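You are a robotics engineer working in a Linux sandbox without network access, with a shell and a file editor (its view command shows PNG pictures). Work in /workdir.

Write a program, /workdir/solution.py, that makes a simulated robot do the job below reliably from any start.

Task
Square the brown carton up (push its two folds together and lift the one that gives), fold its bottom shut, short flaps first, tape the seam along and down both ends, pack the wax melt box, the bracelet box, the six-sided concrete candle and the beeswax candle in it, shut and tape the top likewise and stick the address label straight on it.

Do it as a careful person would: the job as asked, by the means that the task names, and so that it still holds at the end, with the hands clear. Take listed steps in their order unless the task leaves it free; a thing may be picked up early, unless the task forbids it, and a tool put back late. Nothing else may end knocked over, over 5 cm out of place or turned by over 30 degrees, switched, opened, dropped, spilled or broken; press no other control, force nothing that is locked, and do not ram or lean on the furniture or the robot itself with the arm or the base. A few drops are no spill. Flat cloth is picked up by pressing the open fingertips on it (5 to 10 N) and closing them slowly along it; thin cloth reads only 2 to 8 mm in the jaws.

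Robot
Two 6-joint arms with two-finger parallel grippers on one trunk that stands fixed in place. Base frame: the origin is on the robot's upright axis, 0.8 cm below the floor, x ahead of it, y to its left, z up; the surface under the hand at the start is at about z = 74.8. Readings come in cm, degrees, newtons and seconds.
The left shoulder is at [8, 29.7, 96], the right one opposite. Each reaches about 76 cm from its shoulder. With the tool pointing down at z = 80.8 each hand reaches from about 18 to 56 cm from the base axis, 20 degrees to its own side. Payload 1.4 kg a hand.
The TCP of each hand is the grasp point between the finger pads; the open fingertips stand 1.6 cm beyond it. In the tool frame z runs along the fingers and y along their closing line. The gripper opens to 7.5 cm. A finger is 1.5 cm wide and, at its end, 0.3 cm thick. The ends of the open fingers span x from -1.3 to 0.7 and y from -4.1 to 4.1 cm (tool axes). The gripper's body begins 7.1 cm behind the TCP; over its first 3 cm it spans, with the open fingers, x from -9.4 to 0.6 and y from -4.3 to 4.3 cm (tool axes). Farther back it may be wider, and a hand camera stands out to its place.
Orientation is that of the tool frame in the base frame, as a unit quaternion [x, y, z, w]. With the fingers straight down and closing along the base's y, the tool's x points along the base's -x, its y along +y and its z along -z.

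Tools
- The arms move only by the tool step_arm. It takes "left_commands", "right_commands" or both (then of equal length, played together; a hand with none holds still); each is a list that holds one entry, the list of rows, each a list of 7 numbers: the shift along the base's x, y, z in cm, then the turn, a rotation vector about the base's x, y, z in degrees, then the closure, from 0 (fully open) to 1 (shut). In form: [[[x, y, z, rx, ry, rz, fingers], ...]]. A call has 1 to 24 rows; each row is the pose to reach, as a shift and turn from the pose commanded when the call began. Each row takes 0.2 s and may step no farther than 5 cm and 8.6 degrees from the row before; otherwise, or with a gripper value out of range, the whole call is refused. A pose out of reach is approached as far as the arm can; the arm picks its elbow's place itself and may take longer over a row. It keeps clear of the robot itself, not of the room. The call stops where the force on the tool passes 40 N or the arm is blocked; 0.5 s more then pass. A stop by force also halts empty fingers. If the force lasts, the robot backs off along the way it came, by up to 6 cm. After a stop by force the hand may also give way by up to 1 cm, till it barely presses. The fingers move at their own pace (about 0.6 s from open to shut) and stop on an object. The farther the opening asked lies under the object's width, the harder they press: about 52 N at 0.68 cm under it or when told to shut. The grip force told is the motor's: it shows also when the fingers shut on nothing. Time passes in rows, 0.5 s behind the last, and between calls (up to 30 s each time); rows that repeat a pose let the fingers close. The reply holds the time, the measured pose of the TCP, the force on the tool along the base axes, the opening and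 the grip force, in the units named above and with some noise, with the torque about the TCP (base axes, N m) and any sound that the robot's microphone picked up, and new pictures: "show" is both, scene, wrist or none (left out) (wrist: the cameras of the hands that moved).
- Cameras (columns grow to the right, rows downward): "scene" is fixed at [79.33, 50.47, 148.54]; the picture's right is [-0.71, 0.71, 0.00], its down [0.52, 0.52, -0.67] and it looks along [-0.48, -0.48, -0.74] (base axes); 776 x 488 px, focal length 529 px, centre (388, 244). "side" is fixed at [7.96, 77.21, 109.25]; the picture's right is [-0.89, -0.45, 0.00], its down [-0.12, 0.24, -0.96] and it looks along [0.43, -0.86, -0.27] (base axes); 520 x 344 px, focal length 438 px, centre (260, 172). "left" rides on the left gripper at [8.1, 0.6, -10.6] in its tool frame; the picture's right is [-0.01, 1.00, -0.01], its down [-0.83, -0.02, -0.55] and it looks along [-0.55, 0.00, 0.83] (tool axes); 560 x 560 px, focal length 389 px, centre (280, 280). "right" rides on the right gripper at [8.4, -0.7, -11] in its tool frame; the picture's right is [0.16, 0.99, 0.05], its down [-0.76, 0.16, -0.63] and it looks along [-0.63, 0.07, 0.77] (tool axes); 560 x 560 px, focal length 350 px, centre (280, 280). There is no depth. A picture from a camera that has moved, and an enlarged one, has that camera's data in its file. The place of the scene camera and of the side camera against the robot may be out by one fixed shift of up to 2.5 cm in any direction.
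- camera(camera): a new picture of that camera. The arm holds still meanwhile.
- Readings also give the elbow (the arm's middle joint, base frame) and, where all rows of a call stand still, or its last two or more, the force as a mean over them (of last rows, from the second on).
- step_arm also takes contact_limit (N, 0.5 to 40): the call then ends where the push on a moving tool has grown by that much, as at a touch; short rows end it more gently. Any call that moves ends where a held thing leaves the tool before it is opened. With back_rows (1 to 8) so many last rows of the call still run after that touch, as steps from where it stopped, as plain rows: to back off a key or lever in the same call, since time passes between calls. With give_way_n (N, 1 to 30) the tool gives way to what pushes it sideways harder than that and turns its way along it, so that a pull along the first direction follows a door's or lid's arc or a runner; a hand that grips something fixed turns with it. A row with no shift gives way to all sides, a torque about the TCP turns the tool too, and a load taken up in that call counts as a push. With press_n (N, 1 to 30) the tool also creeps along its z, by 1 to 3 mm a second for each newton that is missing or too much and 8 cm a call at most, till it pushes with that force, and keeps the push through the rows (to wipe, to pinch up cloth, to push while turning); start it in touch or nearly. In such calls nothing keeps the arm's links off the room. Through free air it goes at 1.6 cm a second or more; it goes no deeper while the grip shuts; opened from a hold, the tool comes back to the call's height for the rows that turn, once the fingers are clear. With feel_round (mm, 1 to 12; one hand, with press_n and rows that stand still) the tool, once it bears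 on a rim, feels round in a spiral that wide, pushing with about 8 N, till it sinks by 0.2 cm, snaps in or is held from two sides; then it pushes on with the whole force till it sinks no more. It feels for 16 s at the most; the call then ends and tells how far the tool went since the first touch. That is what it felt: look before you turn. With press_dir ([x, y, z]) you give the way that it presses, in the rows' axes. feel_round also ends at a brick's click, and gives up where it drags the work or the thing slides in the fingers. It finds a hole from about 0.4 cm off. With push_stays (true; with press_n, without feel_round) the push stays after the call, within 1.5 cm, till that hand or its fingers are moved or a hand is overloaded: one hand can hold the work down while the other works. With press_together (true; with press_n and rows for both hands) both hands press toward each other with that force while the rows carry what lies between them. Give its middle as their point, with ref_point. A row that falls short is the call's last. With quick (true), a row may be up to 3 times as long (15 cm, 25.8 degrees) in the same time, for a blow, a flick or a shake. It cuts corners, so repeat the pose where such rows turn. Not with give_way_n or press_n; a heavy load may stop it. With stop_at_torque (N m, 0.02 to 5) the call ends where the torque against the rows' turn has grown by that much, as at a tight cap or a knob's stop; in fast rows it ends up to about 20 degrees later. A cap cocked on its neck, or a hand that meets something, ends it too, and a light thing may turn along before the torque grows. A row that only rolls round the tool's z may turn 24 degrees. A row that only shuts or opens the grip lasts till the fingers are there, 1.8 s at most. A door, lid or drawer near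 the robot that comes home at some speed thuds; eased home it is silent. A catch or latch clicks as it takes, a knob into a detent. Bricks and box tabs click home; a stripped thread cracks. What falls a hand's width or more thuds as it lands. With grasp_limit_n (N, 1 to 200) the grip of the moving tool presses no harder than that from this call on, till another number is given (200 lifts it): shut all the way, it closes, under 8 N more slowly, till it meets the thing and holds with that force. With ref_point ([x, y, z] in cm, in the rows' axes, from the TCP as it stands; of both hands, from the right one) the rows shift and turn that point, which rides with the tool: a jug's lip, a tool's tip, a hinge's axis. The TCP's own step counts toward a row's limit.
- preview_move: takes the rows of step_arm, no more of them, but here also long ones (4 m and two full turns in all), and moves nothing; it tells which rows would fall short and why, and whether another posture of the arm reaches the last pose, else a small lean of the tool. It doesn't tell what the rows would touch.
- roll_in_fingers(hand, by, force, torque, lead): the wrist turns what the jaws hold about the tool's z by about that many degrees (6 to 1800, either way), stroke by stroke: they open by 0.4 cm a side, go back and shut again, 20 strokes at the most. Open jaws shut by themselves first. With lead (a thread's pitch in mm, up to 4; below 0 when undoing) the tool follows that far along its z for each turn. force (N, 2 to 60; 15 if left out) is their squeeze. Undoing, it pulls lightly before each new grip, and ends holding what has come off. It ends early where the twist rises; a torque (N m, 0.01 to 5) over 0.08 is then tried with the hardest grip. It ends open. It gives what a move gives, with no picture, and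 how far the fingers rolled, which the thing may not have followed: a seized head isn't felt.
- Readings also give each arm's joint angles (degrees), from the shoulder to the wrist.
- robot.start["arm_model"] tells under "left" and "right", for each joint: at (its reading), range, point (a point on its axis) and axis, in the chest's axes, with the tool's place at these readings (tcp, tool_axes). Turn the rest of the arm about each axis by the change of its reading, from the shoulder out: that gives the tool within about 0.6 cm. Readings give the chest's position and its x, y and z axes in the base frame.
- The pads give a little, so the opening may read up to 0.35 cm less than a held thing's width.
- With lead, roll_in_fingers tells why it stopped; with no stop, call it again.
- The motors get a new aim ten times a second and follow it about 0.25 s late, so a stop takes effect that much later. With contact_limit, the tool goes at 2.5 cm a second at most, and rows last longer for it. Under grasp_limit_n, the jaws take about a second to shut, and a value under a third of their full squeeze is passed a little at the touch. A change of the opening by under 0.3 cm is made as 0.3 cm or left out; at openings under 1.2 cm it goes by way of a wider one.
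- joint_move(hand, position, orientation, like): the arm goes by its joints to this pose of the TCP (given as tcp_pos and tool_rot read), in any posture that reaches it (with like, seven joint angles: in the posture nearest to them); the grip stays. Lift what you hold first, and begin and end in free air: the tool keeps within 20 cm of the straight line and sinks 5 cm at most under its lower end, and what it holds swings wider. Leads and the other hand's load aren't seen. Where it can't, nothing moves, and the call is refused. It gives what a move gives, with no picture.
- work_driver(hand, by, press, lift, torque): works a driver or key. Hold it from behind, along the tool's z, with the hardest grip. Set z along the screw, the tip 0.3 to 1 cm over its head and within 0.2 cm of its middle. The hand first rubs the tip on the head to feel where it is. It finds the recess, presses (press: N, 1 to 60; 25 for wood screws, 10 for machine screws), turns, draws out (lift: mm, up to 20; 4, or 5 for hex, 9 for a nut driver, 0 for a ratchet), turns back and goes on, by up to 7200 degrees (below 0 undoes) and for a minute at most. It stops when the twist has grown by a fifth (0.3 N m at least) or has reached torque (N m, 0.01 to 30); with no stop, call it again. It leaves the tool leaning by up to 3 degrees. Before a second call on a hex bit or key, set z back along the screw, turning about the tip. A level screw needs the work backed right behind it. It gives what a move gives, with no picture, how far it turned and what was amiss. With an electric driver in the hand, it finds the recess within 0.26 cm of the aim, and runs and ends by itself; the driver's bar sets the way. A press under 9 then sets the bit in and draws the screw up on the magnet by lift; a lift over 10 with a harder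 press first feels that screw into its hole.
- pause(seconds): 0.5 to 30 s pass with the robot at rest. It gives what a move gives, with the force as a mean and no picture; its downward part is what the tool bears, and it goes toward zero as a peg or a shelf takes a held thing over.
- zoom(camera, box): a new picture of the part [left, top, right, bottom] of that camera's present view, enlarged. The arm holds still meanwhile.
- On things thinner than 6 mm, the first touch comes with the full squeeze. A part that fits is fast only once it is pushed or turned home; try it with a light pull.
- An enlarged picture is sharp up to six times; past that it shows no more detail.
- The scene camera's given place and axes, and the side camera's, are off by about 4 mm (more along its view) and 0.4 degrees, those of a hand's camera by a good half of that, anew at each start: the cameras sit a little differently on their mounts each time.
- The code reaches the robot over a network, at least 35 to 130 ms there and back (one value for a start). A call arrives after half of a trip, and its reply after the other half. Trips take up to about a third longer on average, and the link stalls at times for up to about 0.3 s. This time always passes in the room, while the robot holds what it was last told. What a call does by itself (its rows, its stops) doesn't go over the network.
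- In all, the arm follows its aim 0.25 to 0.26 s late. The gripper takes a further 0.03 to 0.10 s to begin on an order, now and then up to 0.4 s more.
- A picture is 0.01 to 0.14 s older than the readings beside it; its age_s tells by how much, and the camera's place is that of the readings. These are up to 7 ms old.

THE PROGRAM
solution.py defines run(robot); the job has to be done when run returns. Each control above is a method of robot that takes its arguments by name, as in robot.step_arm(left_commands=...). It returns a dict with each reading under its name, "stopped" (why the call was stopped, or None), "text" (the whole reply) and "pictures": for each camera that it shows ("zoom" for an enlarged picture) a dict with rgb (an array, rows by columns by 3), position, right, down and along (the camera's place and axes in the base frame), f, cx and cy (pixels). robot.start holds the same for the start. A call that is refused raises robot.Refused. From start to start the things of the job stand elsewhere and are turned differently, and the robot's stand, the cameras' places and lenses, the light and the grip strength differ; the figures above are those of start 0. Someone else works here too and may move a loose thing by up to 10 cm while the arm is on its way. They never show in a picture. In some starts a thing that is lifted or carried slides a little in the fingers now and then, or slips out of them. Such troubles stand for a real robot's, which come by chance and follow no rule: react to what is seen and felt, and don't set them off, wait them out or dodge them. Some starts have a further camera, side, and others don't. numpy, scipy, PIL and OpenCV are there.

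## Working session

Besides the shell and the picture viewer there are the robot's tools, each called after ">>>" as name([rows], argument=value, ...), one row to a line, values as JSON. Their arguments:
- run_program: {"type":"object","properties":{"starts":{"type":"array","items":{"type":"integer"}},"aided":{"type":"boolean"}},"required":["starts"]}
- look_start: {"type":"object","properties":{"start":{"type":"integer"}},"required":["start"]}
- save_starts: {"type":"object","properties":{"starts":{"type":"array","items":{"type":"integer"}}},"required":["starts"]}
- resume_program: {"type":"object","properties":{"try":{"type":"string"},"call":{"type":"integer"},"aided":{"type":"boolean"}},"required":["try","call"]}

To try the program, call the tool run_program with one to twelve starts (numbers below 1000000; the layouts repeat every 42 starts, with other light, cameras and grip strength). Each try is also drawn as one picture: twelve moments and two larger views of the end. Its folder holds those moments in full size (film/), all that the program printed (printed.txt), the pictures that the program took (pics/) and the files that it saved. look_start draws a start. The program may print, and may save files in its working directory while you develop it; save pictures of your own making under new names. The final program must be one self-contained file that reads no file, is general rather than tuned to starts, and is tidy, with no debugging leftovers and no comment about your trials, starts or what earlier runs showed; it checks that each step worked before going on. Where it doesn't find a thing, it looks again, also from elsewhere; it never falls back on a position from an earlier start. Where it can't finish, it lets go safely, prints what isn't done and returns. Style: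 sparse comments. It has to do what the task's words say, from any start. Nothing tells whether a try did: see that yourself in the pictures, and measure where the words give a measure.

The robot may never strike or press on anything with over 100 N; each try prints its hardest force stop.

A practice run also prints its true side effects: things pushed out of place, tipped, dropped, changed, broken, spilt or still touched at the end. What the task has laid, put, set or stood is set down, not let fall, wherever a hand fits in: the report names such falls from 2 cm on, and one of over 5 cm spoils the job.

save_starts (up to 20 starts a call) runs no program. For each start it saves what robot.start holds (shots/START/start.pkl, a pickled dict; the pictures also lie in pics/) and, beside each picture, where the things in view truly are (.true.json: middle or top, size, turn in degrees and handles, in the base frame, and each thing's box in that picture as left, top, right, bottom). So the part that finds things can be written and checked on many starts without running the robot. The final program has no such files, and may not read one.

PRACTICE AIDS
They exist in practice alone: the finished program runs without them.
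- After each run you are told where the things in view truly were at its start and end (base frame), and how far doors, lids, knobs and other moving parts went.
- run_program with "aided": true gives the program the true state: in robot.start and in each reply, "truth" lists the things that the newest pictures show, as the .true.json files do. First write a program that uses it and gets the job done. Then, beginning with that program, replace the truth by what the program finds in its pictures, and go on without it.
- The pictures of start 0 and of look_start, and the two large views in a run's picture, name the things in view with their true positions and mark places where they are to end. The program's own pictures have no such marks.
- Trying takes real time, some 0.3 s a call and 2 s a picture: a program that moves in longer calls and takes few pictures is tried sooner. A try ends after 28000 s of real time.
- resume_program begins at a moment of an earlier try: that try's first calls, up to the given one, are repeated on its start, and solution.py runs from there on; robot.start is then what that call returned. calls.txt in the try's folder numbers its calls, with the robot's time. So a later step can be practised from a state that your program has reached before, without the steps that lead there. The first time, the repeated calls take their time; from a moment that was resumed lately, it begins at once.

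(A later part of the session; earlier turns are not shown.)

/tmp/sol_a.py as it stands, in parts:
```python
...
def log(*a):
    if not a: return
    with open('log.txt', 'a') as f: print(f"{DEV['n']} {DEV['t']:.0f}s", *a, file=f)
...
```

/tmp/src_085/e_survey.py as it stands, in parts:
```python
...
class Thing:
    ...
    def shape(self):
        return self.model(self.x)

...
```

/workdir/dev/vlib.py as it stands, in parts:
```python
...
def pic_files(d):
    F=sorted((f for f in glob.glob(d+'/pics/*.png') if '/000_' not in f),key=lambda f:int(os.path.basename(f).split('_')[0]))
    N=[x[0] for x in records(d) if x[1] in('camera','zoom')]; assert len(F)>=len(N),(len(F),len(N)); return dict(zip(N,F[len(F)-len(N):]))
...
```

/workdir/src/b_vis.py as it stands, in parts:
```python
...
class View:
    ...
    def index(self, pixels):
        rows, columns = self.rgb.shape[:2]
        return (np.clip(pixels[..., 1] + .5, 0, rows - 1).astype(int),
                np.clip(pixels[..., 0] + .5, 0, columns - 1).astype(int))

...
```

>>> run_program(starts=[32,33,34,35,36,37,38,39,40,41])

```text
start 32: the program ran to its end; ended at 1232 s after 598 calls; force stops 0; side effects: none; picture: runs/085_start32/film.png
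truly, at the start (base frame, cm): brown carton middle [43.3, 8.4, 73.9], turned -53.0 degrees; wax melt box middle [62.7, 30.1, 75.0], turned -43.0 degrees; brown carton inside top [39.6, 5.5, 81.6], turned -53.0 degrees; bracelet box middle [49.4, 44.6, 75.1], turned 109.0 degrees; six-sided concrete candle middle [38.5, 36.8, 75.8], turned -81.0 degrees; beeswax candle middle [38.8, 28.2, 77.4], turned 150.0 degrees; address label middle [50.3, -44.9, 81.2], turned -92.0 degrees; label feeder middle [52.9, -45.0, 77.5], turned -92.0 degrees; brown carton left wall middle [41.5, 10.8, 74.6], turned to 2.0 degrees (shut 90.0, open 0.0); brown carton left bottom flap middle [34.6, 5.5, 74.6], turned to 0.0 degrees (shut 90.0, open 0.0); brown carton left top flap middle [48.5, 16.1, 74.6], turned to 0.0 degrees (shut 90.0, open 0.0); red tape gun middle [52.7, -26.8, 76.6], turned -14.0 degrees; brown carton front bottom flap middle [36.1, 2.9, 73.9], turned to 0.0 degrees (shut 90.0, open 0.0); brown carton front top flap middle [50.6, 13.9, 73.9], turned to 0.0 degrees (shut 90.0, open 0.0); brown carton right bottom flap middle [47.3, -11.2, 74.2], turned to -0.0 degrees (shut 90.0, open 0.0); brown carton back bottom flap middle [45.2, -9.1, 74.8], turned to 0.0 degrees (shut 90.0, open 0.0)
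truly, at the end (base frame, cm): brown carton middle [43.4, 5.0, 79.2], turned 34.0 degrees; wax melt box middle [53.1, 2.4, 75.7], turned 36.0 degrees; brown carton inside top [47.7, -1.3, 74.5], turned 34.0 degrees; bracelet box middle [53.1, 3.1, 78.3], turned -145.0 degrees; six-sided concrete candle middle [42.7, -6.3, 76.5], turned -118.0 degrees; beeswax candle middle [46.4, -0.9, 77.7], turned 180.0 degrees; address label middle [48.0, -4.9, 84.7], turned -55.0 degrees; label feeder middle [52.9, -45.0, 77.5], turned -92.0 degrees; red tape gun middle [53.2, -27.0, 76.6], turned -13.0 degrees
truly, parts that move: brown carton left wall turns from 90 (shut) to 0 (open) degrees: 2 at the start, 2 to 130.6 on the way, 88 at the end; brown carton left bottom flap turns from 90 (shut) to 0 (open) degrees: 0 at the start, 0 to 149.4 on the way, 89.7 at the end; brown carton left top flap turns from 90 (shut) to 0 (open) degrees: 0 at the start, -110.6 to 99.7 on the way, 90 at the end; brown carton front bottom flap turns from 90 (shut) to 0 (open) degrees: 0 at the start, -1.6 to 90.4 on the way, 90 at the end; brown carton front top flap turns from 90 (shut) to 0 (open) degrees: 0 at the start, -1.7 to 90.3 on the way, 90.2 at the end; brown carton right bottom flap turns from 90 (shut) to 0 (open) degrees: -0 at the start, -0.1 to 154.3 on the way, 89.8 at the end; brown carton back bottom flap turns from 90 (shut) to 0 (open) degrees: 0 at the start, -13.2 to 90.6 on the way, 90 at the end; brown carton back wall turns from 90 (shut) to 0 (open) degrees: 178 at the start, 49.4 to 178 on the way, 92 at the end
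The carton is packed, taped and labelled.

start 33: the program ran to its end; ended at 1224 s after 597 calls; force stops 0; side effects: none; picture: runs/085_start33/film.png
truly, at the start (base frame, cm): brown carton middle [44.0, 22.0, 74.8], turned -93.0 degrees; wax melt box middle [40.0, 58.0, 76.0], turned 43.0 degrees; brown carton inside top [39.3, 22.3, 82.5], turned -93.0 degrees; bracelet box middle [59.1, 35.8, 76.2], turned -43.0 degrees; six-sided concrete candle middle [30.8, 38.8, 76.7], turned -44.0 degrees; beeswax candle middle [30.5, 45.3, 78.3], turned 165.0 degrees; address label middle [60.2, -29.3, 82.2], turned -84.0 degrees; brown carton back bottom flap middle [34.0, 7.6, 75.7], turned to 0.0 degrees (shut 90.0, open 0.0); brown carton right bottom flap middle [34.2, 4.6, 75.1], turned to -0.0 degrees (shut 90.0, open 0.0); brown carton left bottom flap middle [35.4, 25.5, 75.5], turned to 0.0 degrees (shut 90.0, open 0.0); brown carton back wall middle [43.1, 7.1, 75.7], turned to 178.0 degrees (shut 90.0, open 0.0); brown carton front bottom flap middle [34.9, 22.5, 74.8], turned to 0.0 degrees (shut 90.0, open 0.0); brown carton left wall middle [44.1, 25.0, 75.5], turned to 2.0 degrees (shut 90.0, open 0.0); brown carton back top flap middle [52.2, 6.6, 75.7], turned to 0.0 degrees (shut 90.0, open 0.0); red tape gun middle [51.2, -15.2, 77.5], turned 23.0 degrees; brown carton left top flap middle [52.9, 24.6, 75.5], turned to 0.0 degrees (shut 90.0, open 0.0)
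truly, at the end (base frame, cm): brown carton middle [43.9, 4.8, 80.1], turned 36.0 degrees; wax melt box middle [53.5, 1.6, 76.7], turned -145.0 degrees; brown carton inside top [48.4, -1.4, 75.4], turned 36.0 degrees; bracelet box middle [53.5, 2.0, 79.6], turned 40.0 degrees; six-sided concrete candle middle [43.4, -7.0, 77.4], turned 66.0 degrees; beeswax candle middle [46.7, -1.1, 78.8], turned -159.0 degrees; address label middle [49.1, -4.6, 85.6], turned -54.0 degrees; brown carton left wall middle [39.7, -7.7, 80.1], turned to 90.3 degrees (shut 90.0, open 0.0); brown carton left top flap middle [42.8, -5.5, 85.1], turned to 90.0 degrees (shut 90.0, open 0.0)
truly, parts that move: brown carton back bottom flap turns from 90 (shut) to 0 (open) degrees: 0 at the start, -12 to 90.8 on the way, 90 at the end; brown carton right bottom flap turns from 90 (shut) to 0 (open) degrees: -0 at the start, -0 to 154.3 on the way, 89.7 at the end; brown carton left bottom flap turns from 90 (shut) to 0 (open) degrees: 0 at the start, 0 to 150.5 on the way, 89.7 at the end; brown carton back wall turns from 90 (shut) to 0 (open) degrees: 178 at the start, 46.1 to 178 on the way, 89.7 at the end; brown carton front bottom flap turns from 90 (shut) to 0 (open) degrees: 0 at the start, 0 to 90.7 on the way, 90 at the end; brown carton left wall turns from 90 (shut) to 0 (open) degrees: 2 at the start, 2 to 133.9 on the way, 90.3 at the end; brown carton back top flap turns from 90 (shut) to 0 (open) degrees: 0 at the start, -6.5 to 90.3 on the way, 90.3 at the end; brown carton left top flap turns from 90 (shut) to 0 (open) degrees: 0 at the start, -113.9 to 101.5 on the way, 90 at the end
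The carton is packed, taped and labelled.

start 34: the program ran to its end; ended at 1311 s after 615 calls; force stops 0; side effects: none; picture: runs/085_start34/film.png
truly, at the start (base frame, cm): brown carton middle [45.9, 13.4, 74.8], turned -76.0 degrees; wax melt box middle [64.6, 18.7, 75.9], turned 142.0 degrees; brown carton inside top [41.4, 12.3, 82.5], turned -76.0 degrees; bracelet box middle [64.6, 39.0, 76.1], turned -60.0 degrees; six-sided concrete candle middle [45.1, 47.8, 76.7], turned 164.0 degrees; beeswax candle middle [37.6, 33.3, 78.2], turned -168.0 degrees; address label middle [65.8, -39.2, 82.2], turned -84.0 degrees; brown carton left bottom flap middle [36.7, 14.2, 75.5], turned to 0.0 degrees (shut 90.0, open 0.0); brown carton back bottom flap middle [40.7, -3.3, 75.7], turned to 0.0 degrees (shut 90.0, open 0.0); brown carton front bottom flap middle [37.1, 11.2, 74.8], turned to 0.0 degrees (shut 90.0, open 0.0); brown carton right bottom flap middle [41.8, -6.2, 75.1], turned to -0.0 degrees (shut 90.0, open 0.0); brown carton left wall middle [45.2, 16.3, 75.5], turned to 2.0 degrees (shut 90.0, open 0.0); brown carton back wall middle [49.6, -1.1, 75.7], turned to 178.0 degrees (shut 90.0, open 0.0); brown carton right wall middle [50.3, -4.1, 75.1], turned to 2.0 degrees (shut 90.0, open 0.0); brown carton left top flap middle [53.7, 18.5, 75.5], turned to 0.0 degrees (shut 90.0, open 0.0); brown carton front top flap middle [54.8, 15.6, 74.8], turned to 0.0 degrees (shut 90.0, open 0.0)
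truly, at the end (base frame, cm): brown carton middle [43.5, 5.7, 80.1], turned 34.0 degrees; wax melt box middle [52.8, 2.8, 76.7], turned -143.0 degrees; brown carton inside top [47.8, -0.7, 75.4], turned 34.0 degrees; bracelet box middle [52.3, 3.1, 79.4], turned 35.0 degrees; six-sided concrete candle middle [42.5, -6.2, 77.4], turned -174.0 degrees; beeswax candle middle [45.7, -0.5, 78.8], turned -157.0 degrees; address label middle [48.1, -4.6, 85.7], turned -55.0 degrees
truly, parts that move: brown carton left bottom flap turns from 90 (shut) to 0 (open) degrees: 0 at the start, 0 to 156.3 on the way, 89.7 at the end; brown carton back bottom flap turns from 90 (shut) to 0 (open) degrees: 0 at the start, -13.1 to 91 on the way, 90 at the end; brown carton front bottom flap turns from 90 (shut) to 0 (open) degrees: 0 at the start, -0.3 to 90.9 on the way, 90 at the end; brown carton right bottom flap turns from 90 (shut) to 0 (open) degrees: -0 at the start, -0 to 151.1 on the way, 89.7 at the end; brown carton left wall turns from 90 (shut) to 0 (open) degrees: 2 at the start, 2 to 135 on the way, 89.8 at the end; brown carton back wall turns from 90 (shut) to 0 (open) degrees: 178 at the start, 45 to 178 on the way, 90.2 at the end; brown carton right wall turns from 90 (shut) to 0 (open) degrees: 2 at the start, 2 to 135 on the way, 89.8 at the end; brown carton left top flap turns from 90 (shut) to 0 (open) degrees: 0 at the start, -109.4 to 97.7 on the way, 89.9 at the end
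The carton is packed, taped and labelled.

start 35: the program ran to its end; ended at 1314 s after 657 calls; force stops 0; side effects: none; picture: runs/085_start35/film.png
truly, at the start (base frame, cm): brown carton middle [46.8, 1.5, 74.0], turned -67.0 degrees; wax melt box middle [58.4, 20.9, 75.2], turned -60.0 degrees; brown carton inside top [42.5, -0.3, 81.6], turned -67.0 degrees; bracelet box middle [41.3, 22.2, 75.4], turned 72.0 degrees; six-sided concrete candle middle [48.4, 33.7, 75.8], turned -124.0 degrees; beeswax candle middle [67.4, 13.7, 77.4], turned -26.0 degrees; address label middle [70.6, -39.5, 81.3], turned -92.0 degrees; brown carton front bottom flap middle [38.4, -2.0, 74.0], turned to 0.0 degrees (shut 90.0, open 0.0); brown carton left bottom flap middle [37.6, 1.0, 74.6], turned to 0.0 degrees (shut 90.0, open 0.0); brown carton back bottom flap middle [44.1, -15.8, 74.9], turned to 0.0 degrees (shut 90.0, open 0.0); brown carton left wall middle [45.7, 4.3, 74.6], turned to 2.0 degrees (shut 90.0, open 0.0); brown carton back wall middle [52.6, -12.3, 74.9], turned to 178.0 degrees (shut 90.0, open 0.0); brown carton left top flap middle [53.8, 7.7, 74.6], turned to 0.0 degrees (shut 90.0, open 0.0); brown carton front top flap middle [55.3, 5.0, 74.0], turned to 0.0 degrees (shut 90.0, open 0.0); brown carton back top flap middle [61.0, -8.8, 74.9], turned to 0.0 degrees (shut 90.0, open 0.0); red tape gun middle [50.0, -32.3, 76.7], turned -43.0 degrees
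truly, at the end (base frame, cm): brown carton middle [41.4, 5.0, 79.3], turned 35.0 degrees; wax melt box middle [50.9, 1.5, 75.9], turned -145.0 degrees; brown carton inside top [45.8, -1.2, 74.6], turned 35.0 degrees; bracelet box middle [51.0, 1.7, 78.9], turned -144.0 degrees; six-sided concrete candle middle [40.0, -6.1, 76.6], turned 3.0 degrees; beeswax candle middle [43.7, -0.4, 78.0], turned -13.0 degrees; address label middle [46.3, -4.8, 84.8], turned -56.0 degrees; red tape gun middle [50.2, -32.5, 76.7], turned -42.0 degrees; brown carton left wall middle [37.1, -7.4, 79.3], turned to 89.5 degrees (shut 90.0, open 0.0); brown carton left top flap middle [40.2, -5.1, 84.2], turned to 90.0 degrees (shut 90.0, open 0.0)
truly, parts that move: brown carton front bottom flap turns from 90 (shut) to 0 (open) degrees: 0 at the start, -1.1 to 90.8 on the way, 90 at the end; brown carton left bottom flap turns from 90 (shut) to 0 (open) degrees: 0 at the start, 0 to 149.5 on the way, 89.7 at the end; brown carton back bottom flap turns from 90 (shut) to 0 (open) degrees: 0 at the start, -12.6 to 91 on the way, 90 at the end; brown carton left wall turns from 90 (shut) to 0 (open) degrees: 2 at the start, 2 to 131.6 on the way, 89.5 at the end; brown carton back wall turns from 90 (shut) to 0 (open) degrees: 178 at the start, 48.4 to 178 on the way, 90.5 at the end; brown carton left top flap turns from 90 (shut) to 0 (open) degrees: 0 at the start, -110.9 to 99.1 on the way, 90 at the end; brown carton front top flap turns from 90 (shut) to 0 (open) degrees: 0 at the start, -1.9 to 90.3 on the way, 90.3 at the end; brown carton back top flap turns from 90 (shut) to 0 (open) degrees: 0 at the start, -1.5 to 90.3 on the way, 90.3 at the end
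The carton is packed, taped and labelled.

start 36: the program ran to its end; ended at 1163 s after 575 calls; force stops 0; side effects: none; picture: runs/085_start36/film.png
truly, at the start (base frame, cm): brown carton middle [44.1, 18.0, 73.8], turned -76.0 degrees; wax melt box middle [41.7, 43.5, 74.9], turned -75.0 degrees; brown carton inside top [39.5, 16.9, 81.5], turned -76.0 degrees; bracelet box middle [53.5, 41.5, 75.1], turned -7.0 degrees; six-sided concrete candle middle [32.7, 32.3, 75.7], turned 97.0 degrees; beeswax candle middle [27.6, 46.6, 77.3], turned 133.0 degrees; address label middle [52.5, -38.5, 81.2], turned -104.0 degrees; brown carton back bottom flap middle [38.9, 1.3, 74.7], turned to 0.0 degrees (shut 90.0, open 0.0); brown carton left bottom flap middle [34.9, 18.8, 74.5], turned to 0.0 degrees (shut 90.0, open 0.0); brown carton front bottom flap middle [35.2, 15.8, 73.8], turned to 0.0 degrees (shut 90.0, open 0.0); brown carton left wall middle [43.3, 21.0, 74.5], turned to 2.0 degrees (shut 90.0, open 0.0); brown carton back wall middle [47.8, 3.5, 74.7], turned to 178.0 degrees (shut 90.0, open 0.0); red tape gun middle [36.3, -22.4, 76.5], turned 45.0 degrees; brown carton left top flap middle [51.8, 23.1, 74.5], turned to 0.0 degrees (shut 90.0, open 0.0); brown carton front top flap middle [52.9, 20.3, 73.8], turned to 0.0 degrees (shut 90.0, open 0.0); brown carton back top flap middle [56.6, 5.7, 74.7], turned to 0.0 degrees (shut 90.0, open 0.0)
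truly, at the end (base frame, cm): brown carton middle [39.4, 9.7, 79.1], turned 40.0 degrees; wax melt box middle [49.6, 7.3, 75.6], turned -140.0 degrees; brown carton inside top [44.3, 3.9, 74.4], turned 40.0 degrees; bracelet box middle [49.8, 7.5, 78.3], turned -139.0 degrees; six-sided concrete candle middle [39.6, -2.0, 76.4], turned 131.0 degrees; beeswax candle middle [43.1, 4.2, 77.6], turned 175.0 degrees; address label middle [45.0, 0.8, 84.6], turned -50.0 degrees; red tape gun middle [36.7, -22.4, 76.5], turned 46.0 degrees; label feeder middle [55.0, -39.1, 77.4], turned -104.0 degrees; brown carton front top flap middle [41.8, 6.8, 84.4], turned to 90.2 degrees (shut 90.0, open 0.0); brown carton right top flap middle [49.6, 8.3, 84.1], turned to 90.0 degrees (shut 90.0, open 0.0)
truly, parts that move: brown carton back bottom flap turns from 90 (shut) to 0 (open) degrees: 0 at the start, -13 to 90.8 on the way, 90 at the end; brown carton left bottom flap turns from 90 (shut) to 0 (open) degrees: 0 at the start, 0 to 151.8 on the way, 89.7 at the end; brown carton front bottom flap turns from 90 (shut) to 0 (open) degrees: 0 at the start, -1.5 to 90.7 on the way, 90 at the end; brown carton left wall turns from 90 (shut) to 0 (open) degrees: 2 at the start, 2 to 132.2 on the way, 89.4 at the end; brown carton back wall turns from 90 (shut) to 0 (open) degrees: 178 at the start, 47.8 to 178 on the way, 90.6 at the end; brown carton left top flap turns from 90 (shut) to 0 (open) degrees: 0 at the start, -113.9 to 100.5 on the way, 90 at the end; brown carton front top flap turns from 90 (shut) to 0 (open) degrees: 0 at the start, -2 to 90.3 on the way, 90.2 at the end; brown carton back top flap turns from 90 (shut) to 0 (open) degrees: 0 at the start,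 -6.8 to 90.3 on the way, 90.3 at the end
The carton is packed, taped and labelled.

start 37: the program ran to its end; ended at 1266 s after 611 calls; force stops 0; side effects: none; picture: runs/085_start37/film.png
truly, at the start (base frame, cm): brown carton middle [40.6, 17.0, 74.3], turned -68.0 degrees; wax melt box middle [55.2, 40.0, 75.3], turned -46.0 degrees; brown carton inside top [36.3, 15.2, 81.9], turned -68.0 degrees; bracelet box middle [62.7, 21.2, 75.5], turned -123.0 degrees; six-sided concrete candle middle [34.0, 37.9, 76.3], turned -145.0 degrees; beeswax candle middle [58.6, 55.0, 78.0], turned 22.0 degrees; address label middle [48.3, -36.9, 81.6], turned -90.0 degrees; brown carton back bottom flap middle [37.8, -0.3, 75.2], turned to 0.0 degrees (shut 90.0, open 0.0); brown carton right bottom flap middle [39.3, -3.0, 74.5], turned to -0.0 degrees (shut 90.0, open 0.0); brown carton front bottom flap middle [32.2, 13.6, 74.3], turned to 0.0 degrees (shut 90.0, open 0.0); brown carton left bottom flap middle [31.4, 16.5, 74.9], turned to 0.0 degrees (shut 90.0, open 0.0); brown carton left wall middle [39.5, 19.8, 74.9], turned to 2.0 degrees (shut 90.0, open 0.0); brown carton back wall middle [46.3, 3.1, 75.2], turned to 178.0 degrees (shut 90.0, open 0.0); brown carton right wall middle [47.4, 0.3, 74.5], turned to 2.0 degrees (shut 90.0, open 0.0); brown carton left top flap middle [47.6, 23.1, 74.9], turned to 0.0 degrees (shut 90.0, open 0.0); brown carton front top flap middle [49.1, 20.4, 74.3], turned to 0.0 degrees (shut 90.0, open 0.0)
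truly, at the end (base frame, cm): brown carton middle [43.5, 5.1, 79.6], turned 35.0 degrees; wax melt box middle [53.0, 2.2, 76.0], turned -145.0 degrees; brown carton inside top [47.9, -1.2, 74.9], turned 35.0 degrees; bracelet box middle [53.1, 2.4, 78.6], turned 35.0 degrees; six-sided concrete candle middle [43.0, -6.5, 77.0], turned -173.0 degrees; beeswax candle middle [47.0, -0.6, 78.3], turned 46.0 degrees; address label middle [48.3, -4.5, 85.1], turned -55.0 degrees; label feeder middle [50.9, -36.8, 77.8], turned -90.0 degrees; brown carton left wall middle [39.1, -7.3, 79.6], turned to 90.3 degrees (shut 90.0, open 0.0); brown carton left top flap middle [42.3, -5.2, 84.5], turned to 90.0 degrees (shut 90.0, open 0.0)
truly, parts that move: brown carton back bottom flap turns from 90 (shut) to 0 (open) degrees: 0 at the start, -12.8 to 91 on the way, 90 at the end; brown carton right bottom flap turns from 90 (shut) to 0 (open) degrees: -0 at the start, -0 to 155.2 on the way, 89.7 at the end; brown carton front bottom flap turns from 90 (shut) to 0 (open) degrees: 0 at the start, -8.7 to 90.8 on the way, 90 at the end; brown carton left bottom flap turns from 90 (shut) to 0 (open) degrees: 0 at the start, 0 to 153.8 on the way, 89.7 at the end; brown carton left wall turns from 90 (shut) to 0 (open) degrees: 2 at the start, 2 to 133.4 on the way, 90.3 at the end; brown carton back wall turns from 90 (shut) to 0 (open) degrees: 178 at the start, 46.6 to 178 on the way, 89.7 at the end; brown carton right wall turns from 90 (shut) to 0 (open) degrees: 2 at the start, 2 to 133.4 on the way, 90.3 at the end; brown carton left top flap turns from 90 (shut) to 0 (open) degrees: 0 at the start, -114.8 to 101.1 on the way, 90 at the end
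The carton is packed, taped and labelled.

start 38: the program ran to its end; ended at 1355 s after 631 calls; force stops 0; side effects: none; picture: runs/085_start38/film.png
truly, at the start (base frame, cm): brown carton middle [34.7, 10.5, 74.2], turned -54.0 degrees; wax melt box middle [55.1, 21.5, 75.4], turned 33.0 degrees; brown carton inside top [30.9, 7.8, 81.9], turned -54.0 degrees; bracelet box middle [44.2, 42.7, 75.6], turned -75.0 degrees; six-sided concrete candle middle [32.8, 30.0, 76.1], turned -148.0 degrees; beeswax candle middle [28.0, 38.3, 77.6], turned -32.0 degrees; address label middle [37.7, -48.0, 81.6], turned -85.0 degrees; brown carton front bottom flap middle [27.3, 5.2, 74.2], turned to 0.0 degrees (shut 90.0, open 0.0); brown carton back bottom flap middle [36.1, -7.0, 75.1], turned to 0.0 degrees (shut 90.0, open 0.0); brown carton left bottom flap middle [25.9, 7.8, 74.9], turned to 0.0 degrees (shut 90.0, open 0.0); brown carton right bottom flap middle [38.2, -9.2, 74.5], turned to -0.0 degrees (shut 90.0, open 0.0); brown carton back wall middle [43.5, -1.6, 75.1], turned to 178.0 degrees (shut 90.0, open 0.0); brown carton left wall middle [33.0, 13.0, 74.9], turned to 2.0 degrees (shut 90.0, open 0.0); brown carton left top flap middle [40.0, 18.1, 74.9], turned to 0.0 degrees (shut 90.0, open 0.0); brown carton front top flap middle [42.1, 15.9, 74.2], turned to 0.0 degrees (shut 90.0, open 0.0); brown carton back top flap middle [50.9, 3.7, 75.1], turned to 0.0 degrees (shut 90.0, open 0.0)
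truly, at the end (base frame, cm): brown carton middle [43.3, 6.0, 79.5], turned 33.0 degrees; wax melt box middle [52.7, 2.0, 76.1], turned 32.0 degrees; brown carton inside top [47.5, -0.5, 74.8], turned 33.0 degrees; bracelet box middle [52.8, 2.2, 79.0], turned 33.0 degrees; six-sided concrete candle middle [41.7, -5.3, 76.8], turned -178.0 degrees; beeswax candle middle [45.7, 0.4, 78.1], turned -8.0 degrees; address label middle [46.7, -3.9, 85.0], turned -55.0 degrees; label feeder middle [40.3, -47.8, 77.8], turned -85.0 degrees; red tape gun middle [42.3, -29.6, 76.9], turned 30.0 degrees; brown carton left wall middle [38.5, -6.3, 79.5], turned to 89.7 degrees (shut 90.0, open 0.0); brown carton left top flap middle [41.7, -4.2, 84.5], turned to 90.0 degrees (shut 90.0, open 0.0)
truly, parts that move: brown carton front bottom flap turns from 90 (shut) to 0 (open) degrees: 0 at the start, -0.3 to 90.8 on the way, 90 at the end; brown carton back bottom flap turns from 90 (shut) to 0 (open) degrees: 0 at the start, -13.2 to 90.9 on the way, 90 at the end; brown carton left bottom flap turns from 90 (shut) to 0 (open) degrees: 0 at the start, 0 to 149.8 on the way, 89.7 at the end; brown carton right bottom flap turns from 90 (shut) to 0 (open) degrees: -0 at the start, -0 to 152.3 on the way, 89.7 at the end; brown carton back wall turns from 90 (shut) to 0 (open) degrees: 178 at the start, 45 to 178 on the way, 90.3 at the end; brown carton left wall turns from 90 (shut) to 0 (open) degrees: 2 at the start, 2 to 135 on the way, 89.7 at the end; brown carton left top flap turns from 90 (shut) to 0 (open) degrees: 0 at the start, -109.5 to 97.8 on the way, 90 at the end; brown carton front top flap turns from 90 (shut) to 0 (open) degrees: 0 at the start, -3.6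 to 90.3 on the way, 90.2 at the end
The carton is packed, taped and labelled.

start 39: the program ran to its end; ended at 877 s after 425 calls; force stops 0; side effects: none; picture: runs/085_start39/film.png
truly, at the start (base frame, cm): brown carton middle [35.0, 12.6, 73.6], turned -80.0 degrees; wax melt box middle [41.4, 40.2, 74.8], turned -66.0 degrees; brown carton inside top [30.3, 11.7, 81.3], turned -80.0 degrees; bracelet box middle [21.7, 38.7, 75.0], turned 105.0 degrees; six-sided concrete candle middle [51.2, 31.7, 75.5], turned 98.0 degrees; beeswax candle middle [20.3, 29.5, 77.0], turned -80.0 degrees; address label middle [33.9, -44.8, 81.0], turned -122.0 degrees; brown carton back bottom flap middle [28.7, -3.8, 74.5], turned to 0.0 degrees (shut 90.0, open 0.0); brown carton front bottom flap middle [26.0, 10.9, 73.6], turned to 0.0 degrees (shut 90.0, open 0.0); brown carton left bottom flap middle [25.8, 14.0, 74.3], turned to 0.0 degrees (shut 90.0, open 0.0); brown carton right bottom flap middle [29.6, -6.7, 73.9], turned to -0.0 degrees (shut 90.0, open 0.0); brown carton back wall middle [37.7, -2.1, 74.5], turned to 178.0 degrees (shut 90.0, open 0.0); brown carton left wall middle [34.4, 15.6, 74.3], turned to 2.0 degrees (shut 90.0, open 0.0); brown carton right wall middle [38.2, -5.1, 73.9], turned to 2.0 degrees (shut 90.0, open 0.0); brown carton left top flap middle [43.0, 17.1, 74.3], turned to 0.0 degrees (shut 90.0, open 0.0); brown carton back top flap middle [46.7, -0.5, 74.5], turned to 0.0 degrees (shut 90.0, open 0.0)
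truly, at the end (base frame, cm): brown carton middle [34.3, 14.9, 78.9], turned 69.0 degrees; wax melt box middle [43.4, 17.4, 75.5], turned 69.0 degrees; brown carton inside top [41.5, 12.1, 74.2], turned 69.0 degrees; bracelet box middle [21.7, 38.7, 75.0], turned 105.0 degrees; six-sided concrete candle middle [49.6, 46.1, 75.5], turned 133.0 degrees; beeswax candle middle [20.3, 29.5, 77.0], turned -80.0 degrees; address label middle [33.9, -44.8, 81.0], turned -122.0 degrees; label feeder middle [36.2, -46.2, 77.2], turned -122.0 degrees; brown carton right top flap middle [46.5, 25.4, 85.6], turned to -62.5 degrees (shut 90.0, open 0.0); brown carton front top flap middle [34.3, 14.9, 88.1], turned to 0.2 degrees (shut 90.0, open 0.0); red tape gun middle [48.1, -34.4, 76.4], turned -44.0 degrees; brown carton right wall middle [45.3, 22.2, 78.9], turned to 89.2 degrees (shut 90.0, open 0.0); brown carton right bottom flap middle [44.0, 18.6, 74.0], turned to 90.1 degrees (shut 90.0, open 0.0); brown carton back top flap middle [48.7, 9.6, 88.1], turned to 0.9 degrees (shut 90.0, open 0.0); brown carton front bottom flap middle [37.9, 13.5, 73.7], turned to 90.4 degrees (shut 90.0, open 0.0)
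truly, parts that move: brown carton back bottom flap turns from 90 (shut) to 0 (open) degrees: 0 at the start, -11.6 to 90.8 on the way, 90.4 at the end; brown carton front bottom flap turns from 90 (shut) to 0 (open) degrees: 0 at the start, 0 to 90.6 on the way, 90.4 at the end; brown carton left bottom flap turns from 90 (shut) to 0 (open) degrees: 0 at the start, 0 to 149.8 on the way, 91 at the end; brown carton right bottom flap turns from 90 (shut) to 0 (open) degrees: -0 at the start, -0 to 152.2 on the way, 90.1 at the end; brown carton back wall turns from 90 (shut) to 0 (open) degrees: 178 at the start, 45 to 178 on the way, 90.8 at the end; brown carton left wall turns from 90 (shut) to 0 (open) degrees: 2 at the start, 2 to 135 on the way, 89.2 at the end; brown carton right wall turns from 90 (shut) to 0 (open) degrees: 2 at the start, 2 to 135 on the way, 89.2 at the end; brown carton left top flap turns from 90 (shut) to 0 (open) degrees: 0 at the start, -107.8 to 2.9 on the way, -63.3 at the end
Stopped because row 1 (row 1: the arm would meet the robot's body; short by 0.9 cm and 0.0 degrees). Not done: packing the goods, folding the short top flaps, folding the long top flaps, taking the tape gun again, taping the top, sticking the label on, smoothing the label down, putting the tape gun back

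start 40: the program ran to its end; ended at 1220 s after 603 calls; force stops 0; side effects: none; picture: runs/085_start40/film.png
truly, at the start (base frame, cm): brown carton middle [47.9, 6.8, 74.9], turned -91.0 degrees; wax melt box middle [43.1, 26.3, 76.1], turned 83.0 degrees; brown carton inside top [43.2, 6.9, 82.6], turned -91.0 degrees; bracelet box middle [61.9, 44.2, 76.3], turned -95.0 degrees; six-sided concrete candle middle [36.7, 38.8, 76.8], turned 55.0 degrees; beeswax candle middle [44.2, 49.5, 78.4], turned -28.0 degrees; address label middle [65.0, -40.0, 82.2], turned -85.0 degrees; brown carton back bottom flap middle [38.5, -8.0, 75.8], turned to 0.0 degrees (shut 90.0, open 0.0); brown carton front bottom flap middle [38.8, 7.0, 74.9], turned to 0.0 degrees (shut 90.0, open 0.0); brown carton right bottom flap middle [38.9, -11.0, 75.2], turned to -0.0 degrees (shut 90.0, open 0.0); brown carton left bottom flap middle [39.2, 10.0, 75.5], turned to 0.0 degrees (shut 90.0, open 0.0); brown carton back wall middle [47.7, -8.2, 75.8], turned to 178.0 degrees (shut 90.0, open 0.0); brown carton right wall middle [47.6, -11.2, 75.2], turned to 2.0 degrees (shut 90.0, open 0.0); brown carton left wall middle [48.0, 9.8, 75.5], turned to 2.0 degrees (shut 90.0, open 0.0); brown carton back top flap middle [56.8, -8.3, 75.8], turned to 0.0 degrees (shut 90.0, open 0.0); brown carton front top flap middle [57.1, 6.7, 74.9], turned to 0.0 degrees (shut 90.0, open 0.0)
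truly, at the end (base frame, cm): brown carton middle [43.8, 4.2, 80.2], turned 32.0 degrees; wax melt box middle [53.2, 0.0, 76.8], turned 31.0 degrees; brown carton inside top [47.9, -2.3, 75.5], turned 32.0 degrees; bracelet box middle [53.2, -0.1, 79.7], turned 32.0 degrees; six-sided concrete candle middle [42.3, -7.2, 77.5], turned 61.0 degrees; beeswax candle middle [46.0, -1.7, 78.9], turned -6.0 degrees; address label middle [48.2, -5.9, 85.7], turned -58.0 degrees
truly, parts that move: brown carton back bottom flap turns from 90 (shut) to 0 (open) degrees: 0 at the start, -12.4 to 90.7 on the way, 90 at the end; brown carton front bottom flap turns from 90 (shut) to 0 (open) degrees: 0 at the start, -1.2 to 90.6 on the way, 90 at the end; brown carton right bottom flap turns from 90 (shut) to 0 (open) degrees: -0 at the start, -0 to 150.7 on the way, 89.7 at the end; brown carton left bottom flap turns from 90 (shut) to 0 (open) degrees: 0 at the start, 0 to 152.8 on the way, 89.7 at the end; brown carton back wall turns from 90 (shut) to 0 (open) degrees: 178 at the start, 47.7 to 178 on the way, 91.1 at the end; brown carton right wall turns from 90 (shut) to 0 (open) degrees: 2 at the start, 2 to 132.3 on the way, 88.9 at the end; brown carton left wall turns from 90 (shut) to 0 (open) degrees: 2 at the start, 2 to 132.3 on the way, 88.9 at the end; brown carton back top flap turns from 90 (shut) to 0 (open) degrees: 0 at the start, -3.4 to 90.3 on the way, 90.3 at the end
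The carton is packed, taped and labelled.

start 41: the program ran to its end; ended at 1228 s after 591 calls; force stops 0; side effects: none; picture: runs/085_start41/film.png
truly, at the start (base frame, cm): brown carton middle [44.2, 11.3, 74.6], turned -89.0 degrees; wax melt box middle [51.9, 39.9, 75.8], turned 97.0 degrees; brown carton inside top [39.5, 11.2, 82.3], turned -89.0 degrees; bracelet box middle [63.0, 33.4, 76.0], turned -134.0 degrees; six-sided concrete candle middle [38.9, 44.1, 76.6], turned -11.0 degrees; beeswax candle middle [44.0, 38.3, 78.3], turned -59.0 degrees; address label middle [60.4, -41.1, 81.9], turned -112.0 degrees; brown carton back bottom flap middle [35.4, -3.9, 75.5], turned to 0.0 degrees (shut 90.0, open 0.0); brown carton right bottom flap middle [35.9, -6.9, 74.9], turned to -0.0 degrees (shut 90.0, open 0.0); brown carton front bottom flap middle [35.1, 11.1, 74.6], turned to 0.0 degrees (shut 90.0, open 0.0); brown carton back wall middle [44.6, -3.7, 75.5], turned to 178.0 degrees (shut 90.0, open 0.0); brown carton left bottom flap middle [35.4, 14.1, 75.3], turned to 0.0 degrees (shut 90.0, open 0.0); brown carton left wall middle [44.2, 14.3, 75.3], turned to 2.0 degrees (shut 90.0, open 0.0); brown carton back top flap middle [53.7, -3.5, 75.5], turned to 0.0 degrees (shut 90.0, open 0.0); brown carton front top flap middle [53.4, 11.5, 74.6], turned to 0.0 degrees (shut 90.0, open 0.0); brown carton left top flap middle [52.9, 14.5, 75.3], turned to 0.0 degrees (shut 90.0, open 0.0)
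truly, at the end (base frame, cm): brown carton middle [43.1, 5.4, 79.9], turned 38.0 degrees; wax melt box middle [52.4, 3.0, 76.5], turned -142.0 degrees; brown carton inside top [47.8, -0.7, 75.2], turned 38.0 degrees; bracelet box middle [52.3, 3.0, 79.3], turned -142.0 degrees; six-sided concrete candle middle [42.8, -6.0, 77.3], turned 67.0 degrees; beeswax candle middle [46.1, -0.3, 78.8], turned -32.0 degrees; address label middle [47.5, -3.6, 85.4], turned -53.0 degrees; red tape gun middle [51.9, -25.2, 77.3], turned 17.0 degrees; label feeder middle [62.9, -42.1, 78.2], turned -112.0 degrees; brown carton left wall middle [39.4, -7.2, 79.9], turned to 89.4 degrees (shut 90.0, open 0.0); brown carton left top flap middle [42.4, -4.8, 84.8], turned to 90.0 degrees (shut 90.0, open 0.0)
truly, parts that move: brown carton back bottom flap turns from 90 (shut) to 0 (open) degrees: 0 at the start, -13 to 90.9 on the way, 90 at the end; brown carton right bottom flap turns from 90 (shut) to 0 (open) degrees: -0 at the start, -0 to 153.1 on the way, 89.7 at the end; brown carton front bottom flap turns from 90 (shut) to 0 (open) degrees: 0 at the start, 0 to 90.7 on the way, 90 at the end; brown carton back wall turns from 90 (shut) to 0 (open) degrees: 178 at the start, 47 to 178 on the way, 90.6 at the end; brown carton left bottom flap turns from 90 (shut) to 0 (open) degrees: 0 at the start, 0 to 152.7 on the way, 89.7 at the end; brown carton left wall turns from 90 (shut) to 0 (open) degrees: 2 at the start, 2 to 133 on the way, 89.4 at the end; brown carton back top flap turns from 90 (shut) to 0 (open) degrees: 0 at the start, -2.4 to 90.3 on the way, 90.3 at the end; brown carton front top flap turns from 90 (shut) to 0 (open) degrees: 0 at the start, -4 to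 90.3 on the way, 90.2 at the end
The carton is packed, taped and labelled.
```

```bash
cd /workdir; cat dev/tabs.py; ls runs/085_start39 runs/085_start39/film; sed -n '385,426p' runs/085_start39/calls.txt | cut -c1-170
```

```text
"""tabs.py RUN_start... : rectified far end, near end and top after each taping (grid = 1 cm ticks)"""
exec(open('/workdir/dev/vlib.py').read())
def log(*a): pass
rows=[]; k=12
for name in sys.argv[1:]:
    d='/workdir/runs/'+name; R=records(d); row=[]
    for step in (7,14):
        f=glob.glob(f'{d}/ck_{step}_*')
        if not f: row+=[np.zeros((18*k,18*k,3),np.uint8)]*2+[np.zeros((18*k,24*k,3),np.uint8)]; continue
        n=int(os.path.basename(f[0]).split('_')[2]); n0=n if step==7 else int(os.path.basename(glob.glob(f'{d}/ck_13_*')[0]).split('_')[2])
        calls=[x[0] for x in R if x[1] in('camera','zoom') and n0-7<x[0]<=n]
        j,V=views_at(d,step,calls); x=j.carton.x; top=rim_height(x)+BOARD; S=spin(x[3]); e=LONG/2+BOARD
        for o,u,v,N,w in (((e,-9,top+2),Y,-Z,X,18),((-e,9,top+2),-Y,-Z,-X,18),((-12,9,top),X,-Y,Z,24)):
            a,b=np.meshgrid(np.arange(w*k)/k,np.arange(18*k)/k); P=x[:3]+(vec(o)+a[...,None]*u+b[...,None]*v)@S.T
            def score(W): 
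                c=P[2*k:9*k:6,6*k:12*k:6].reshape(-1,3); return (unit(W.eye-c.mean(0))@S@N)*(W.free[W.index(W.project(c))].mean()+.05)
            W=max(V[-2:] if N is Z else V,key=score); uv=W.project(P).astype(np.float32); im=cv2.remap(bright(W.rgb),uv[...,0],uv[...,1],cv2.INTER_CUBIC)
            if N is not Z:
                for t in range(0,12): cv2.line(im,(0,(2+t)*k),(14 if t%5==0 else 7,(2+t)*k),(0,255,0))
            cv2.putText(im,name[-9:].replace('start','#')+(' far' if N[0]>0 else ' near' if N[0]<0 else ''),(20,14),0,.45,(0,255,255),1); row.append(im)
    rows.append(np.hstack(row))
cv2.imwrite('/tmp/o.png',np.vstack(rows))
runs/085_start39:
calls.txt
film
film.png
pics
printed.txt
solution.py

runs/085_start39/film:
00_0s.png
01_26s.png
02_64s.png
03_108s.png
04_144s.png
05_183s.png
06_277s.png
07_351s.png
08_437s.png
09_542s.png
10_716s.png
11_877s.png
385 816.3 s step_arm
386 817.2 s step_arm
387 818.0 s step_arm
388 818.8 s step_arm
389 821.5 s step_arm
390 822.3 s joint_move
391 825.4 s step_arm
392 825.5 s camera
393 829.6 s step_arm
394 829.7 s camera
395 829.9 s zoom
396 835.1 s step_arm
397 837.6 s step_arm
398 837.8 s camera
399 838.1 s zoom
400 840.2 s step_arm
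401 840.3 s camera
402 842.1 s step_arm
403 842.9 s step_arm
404 843.8 s step_arm
405 844.6 s step_arm
406 847.3 s step_arm
407 848.1 s joint_move
408 850.6 s step_arm
409 850.7 s camera
410 854.7 s step_arm
411 854.8 s camera
412 855.1 s zoom
413 860.2 s step_arm
414 862.5 s step_arm
415 862.6 s camera
416 862.9 s zoom
417 865.1 s step_arm
418 865.2 s camera
419 867.0 s step_arm
420 867.9 s step_arm
421 868.7 s step_arm
422 869.6 s step_arm
423 872.2 s step_arm
424 873.0 s joint_move
425 877.0 s step_arm
```

```bash
cd /workdir; ls runs/085_start32/pics | sed -n '1,4p;100,104p'; cat > dev/ends.py <<'E'
"""ends.py RUN START... : the program's pictures after each tape pass, and at the end (final builds)"""
import sys,glob,re,cv2,numpy as np
def bright(im):
    g=np.log(.5)/np.log(np.clip(im.mean()/255,.1,.5)); return (255*(im/255.)**g).astype(np.uint8)
rows=[];H=230
for s in sys.argv[2:]:
    d=f'/workdir/runs/{sys.argv[1]}_start{s}'; C=[l.split()[-1] for l in open(d+'/calls.txt') if re.match(r'\d+ ',l)]
    P=sorted(glob.glob(d+'/pics/*.png')+glob.glob(d+'/pics/*.jpg')); P=[p for p in P if not p.split('/')[-1].startswith('000')]
    idx=[i for i,c in enumerate(C) if c in('camera','zoom')]
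    t=''.join({'step_arm':'s','camera':'c','zoom':'z'}.get(c,'o') for c in C); passes=[m for m in re.finditer(r's{31,}cz[so]+c[so]+cz',t)]
    print(s,len(P),len(idx),'tape passes at',[m.start() for m in passes])
    ends=[m.end() for m in passes]; ends=[e for e,f in zip(ends,ends[1:]+[9999]) if f-e>150]
    row=[]
    for e in ends[:2]:
        k=idx.index(e-1)
        for p in P[k-2:k+1]:
            im=cv2.imread(p); h,w=im.shape[:2]; r=int(h*(.36 if w==h else .45)); im=cv2.resize(bright(im[h//2-r-(30 if w==h else 0):h//2+r-(30 if w==h else 0),w//2-r:w//2+r]),(H,H),interpolation=cv2.INTER_AREA); row.append(im)
    row+=[np.zeros((H,H,3),np.uint8)]*(6-len(row)); row=np.hstack(row); cv2.putText(row,'#'+s,(3,16),0,.55,(0,255,255),2); rows.append(row)
cv2.imwrite('/tmp/o.png',np.vstack(rows))
E
python3 dev/ends.py 085 32 33 34 35 36
```

```text
000_left.json
000_left.png
000_right.json
000_right.png
153_right.png
154_zoom.json
154_zoom.png
165_left.json
165_left.png
32 171 171 tape passes at [227, 495]
33 165 165 tape passes at [205, 495]
34 172 172 tape passes at [246, 511]
35 191 191 tape passes at [243, 548]
36 160 160 tape passes at [185, 473]
```

View /tmp/o.png

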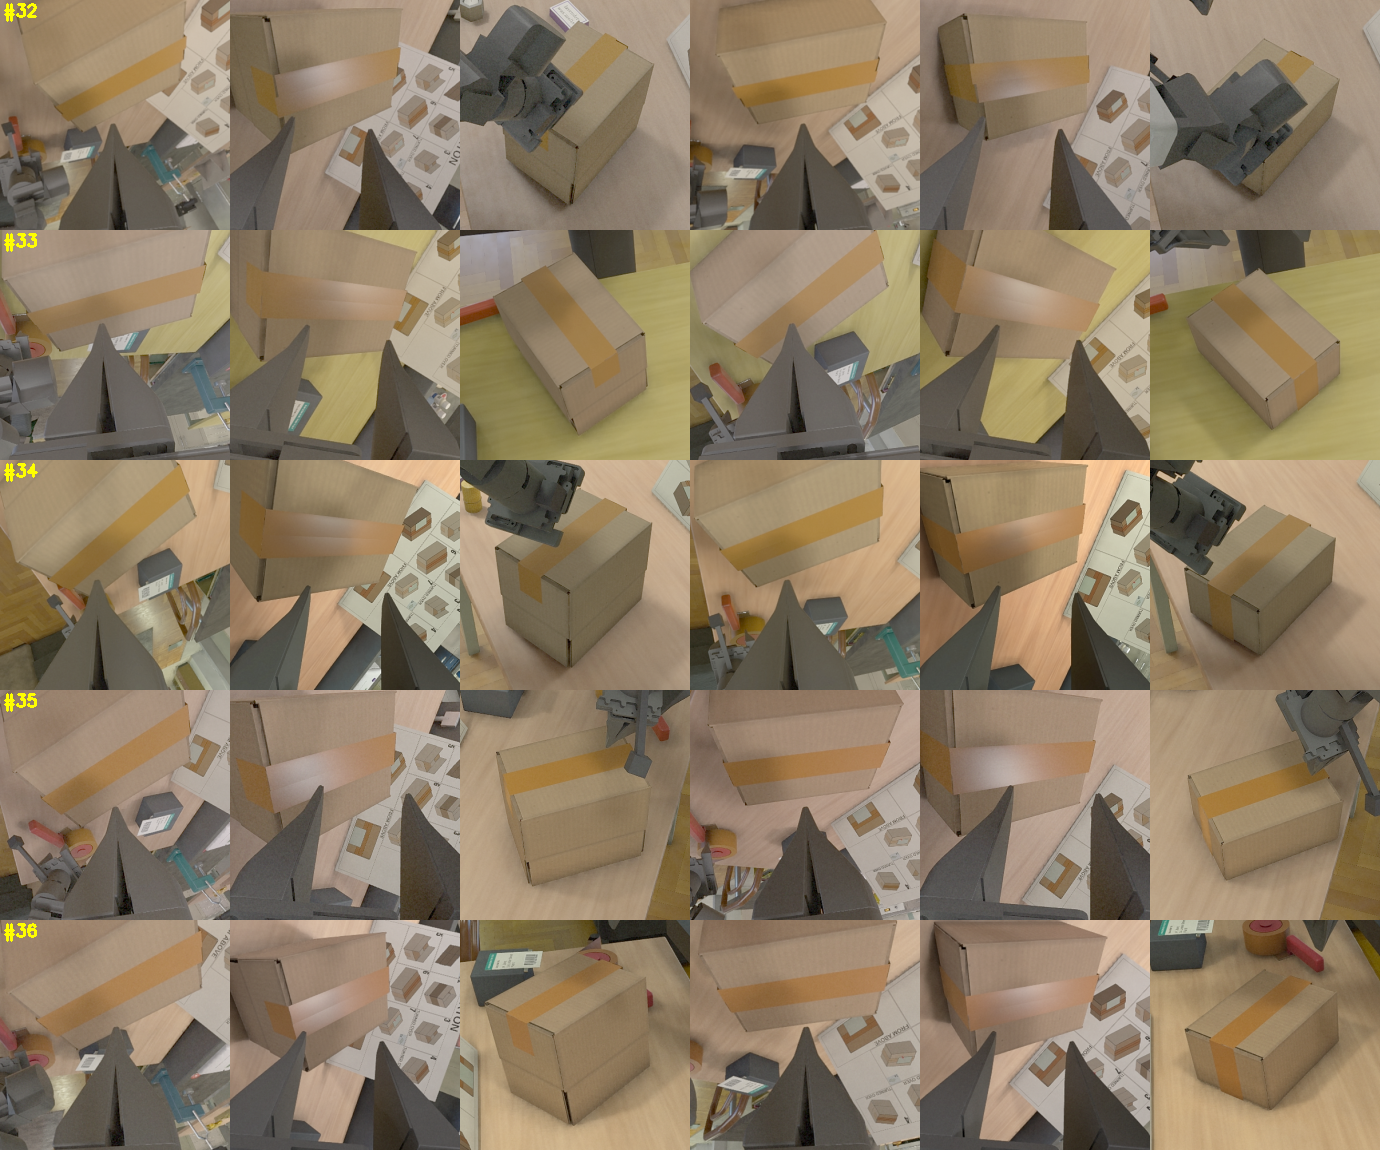

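```bash
cd /workdir; python3 dev/ends.py 085 37 38 40 41; python3 - <<'E'
import cv2,glob,numpy as np
a=cv2.imread('/tmp/o.png'); row=[]
for s in (32,35,40):
    im=cv2.imread(sorted(glob.glob(f'/workdir/runs/085_start{s}/film/*.png'))[-1]); h,w=im.shape[:2]; row.append(cv2.resize(im[h//5:h*4//5,w//5:w*4//5],(460,290),interpolation=cv2.INTER_AREA))
cv2.imwrite('/tmp/o.png',np.vstack([a,np.hstack(row)]))
E
```

```text
37 169 169 tape passes at [234, 509]
38 175 175 tape passes at [221, 514]
40 170 170 tape passes at [219, 501]
41 167 167 tape passes at [219, 488]
```

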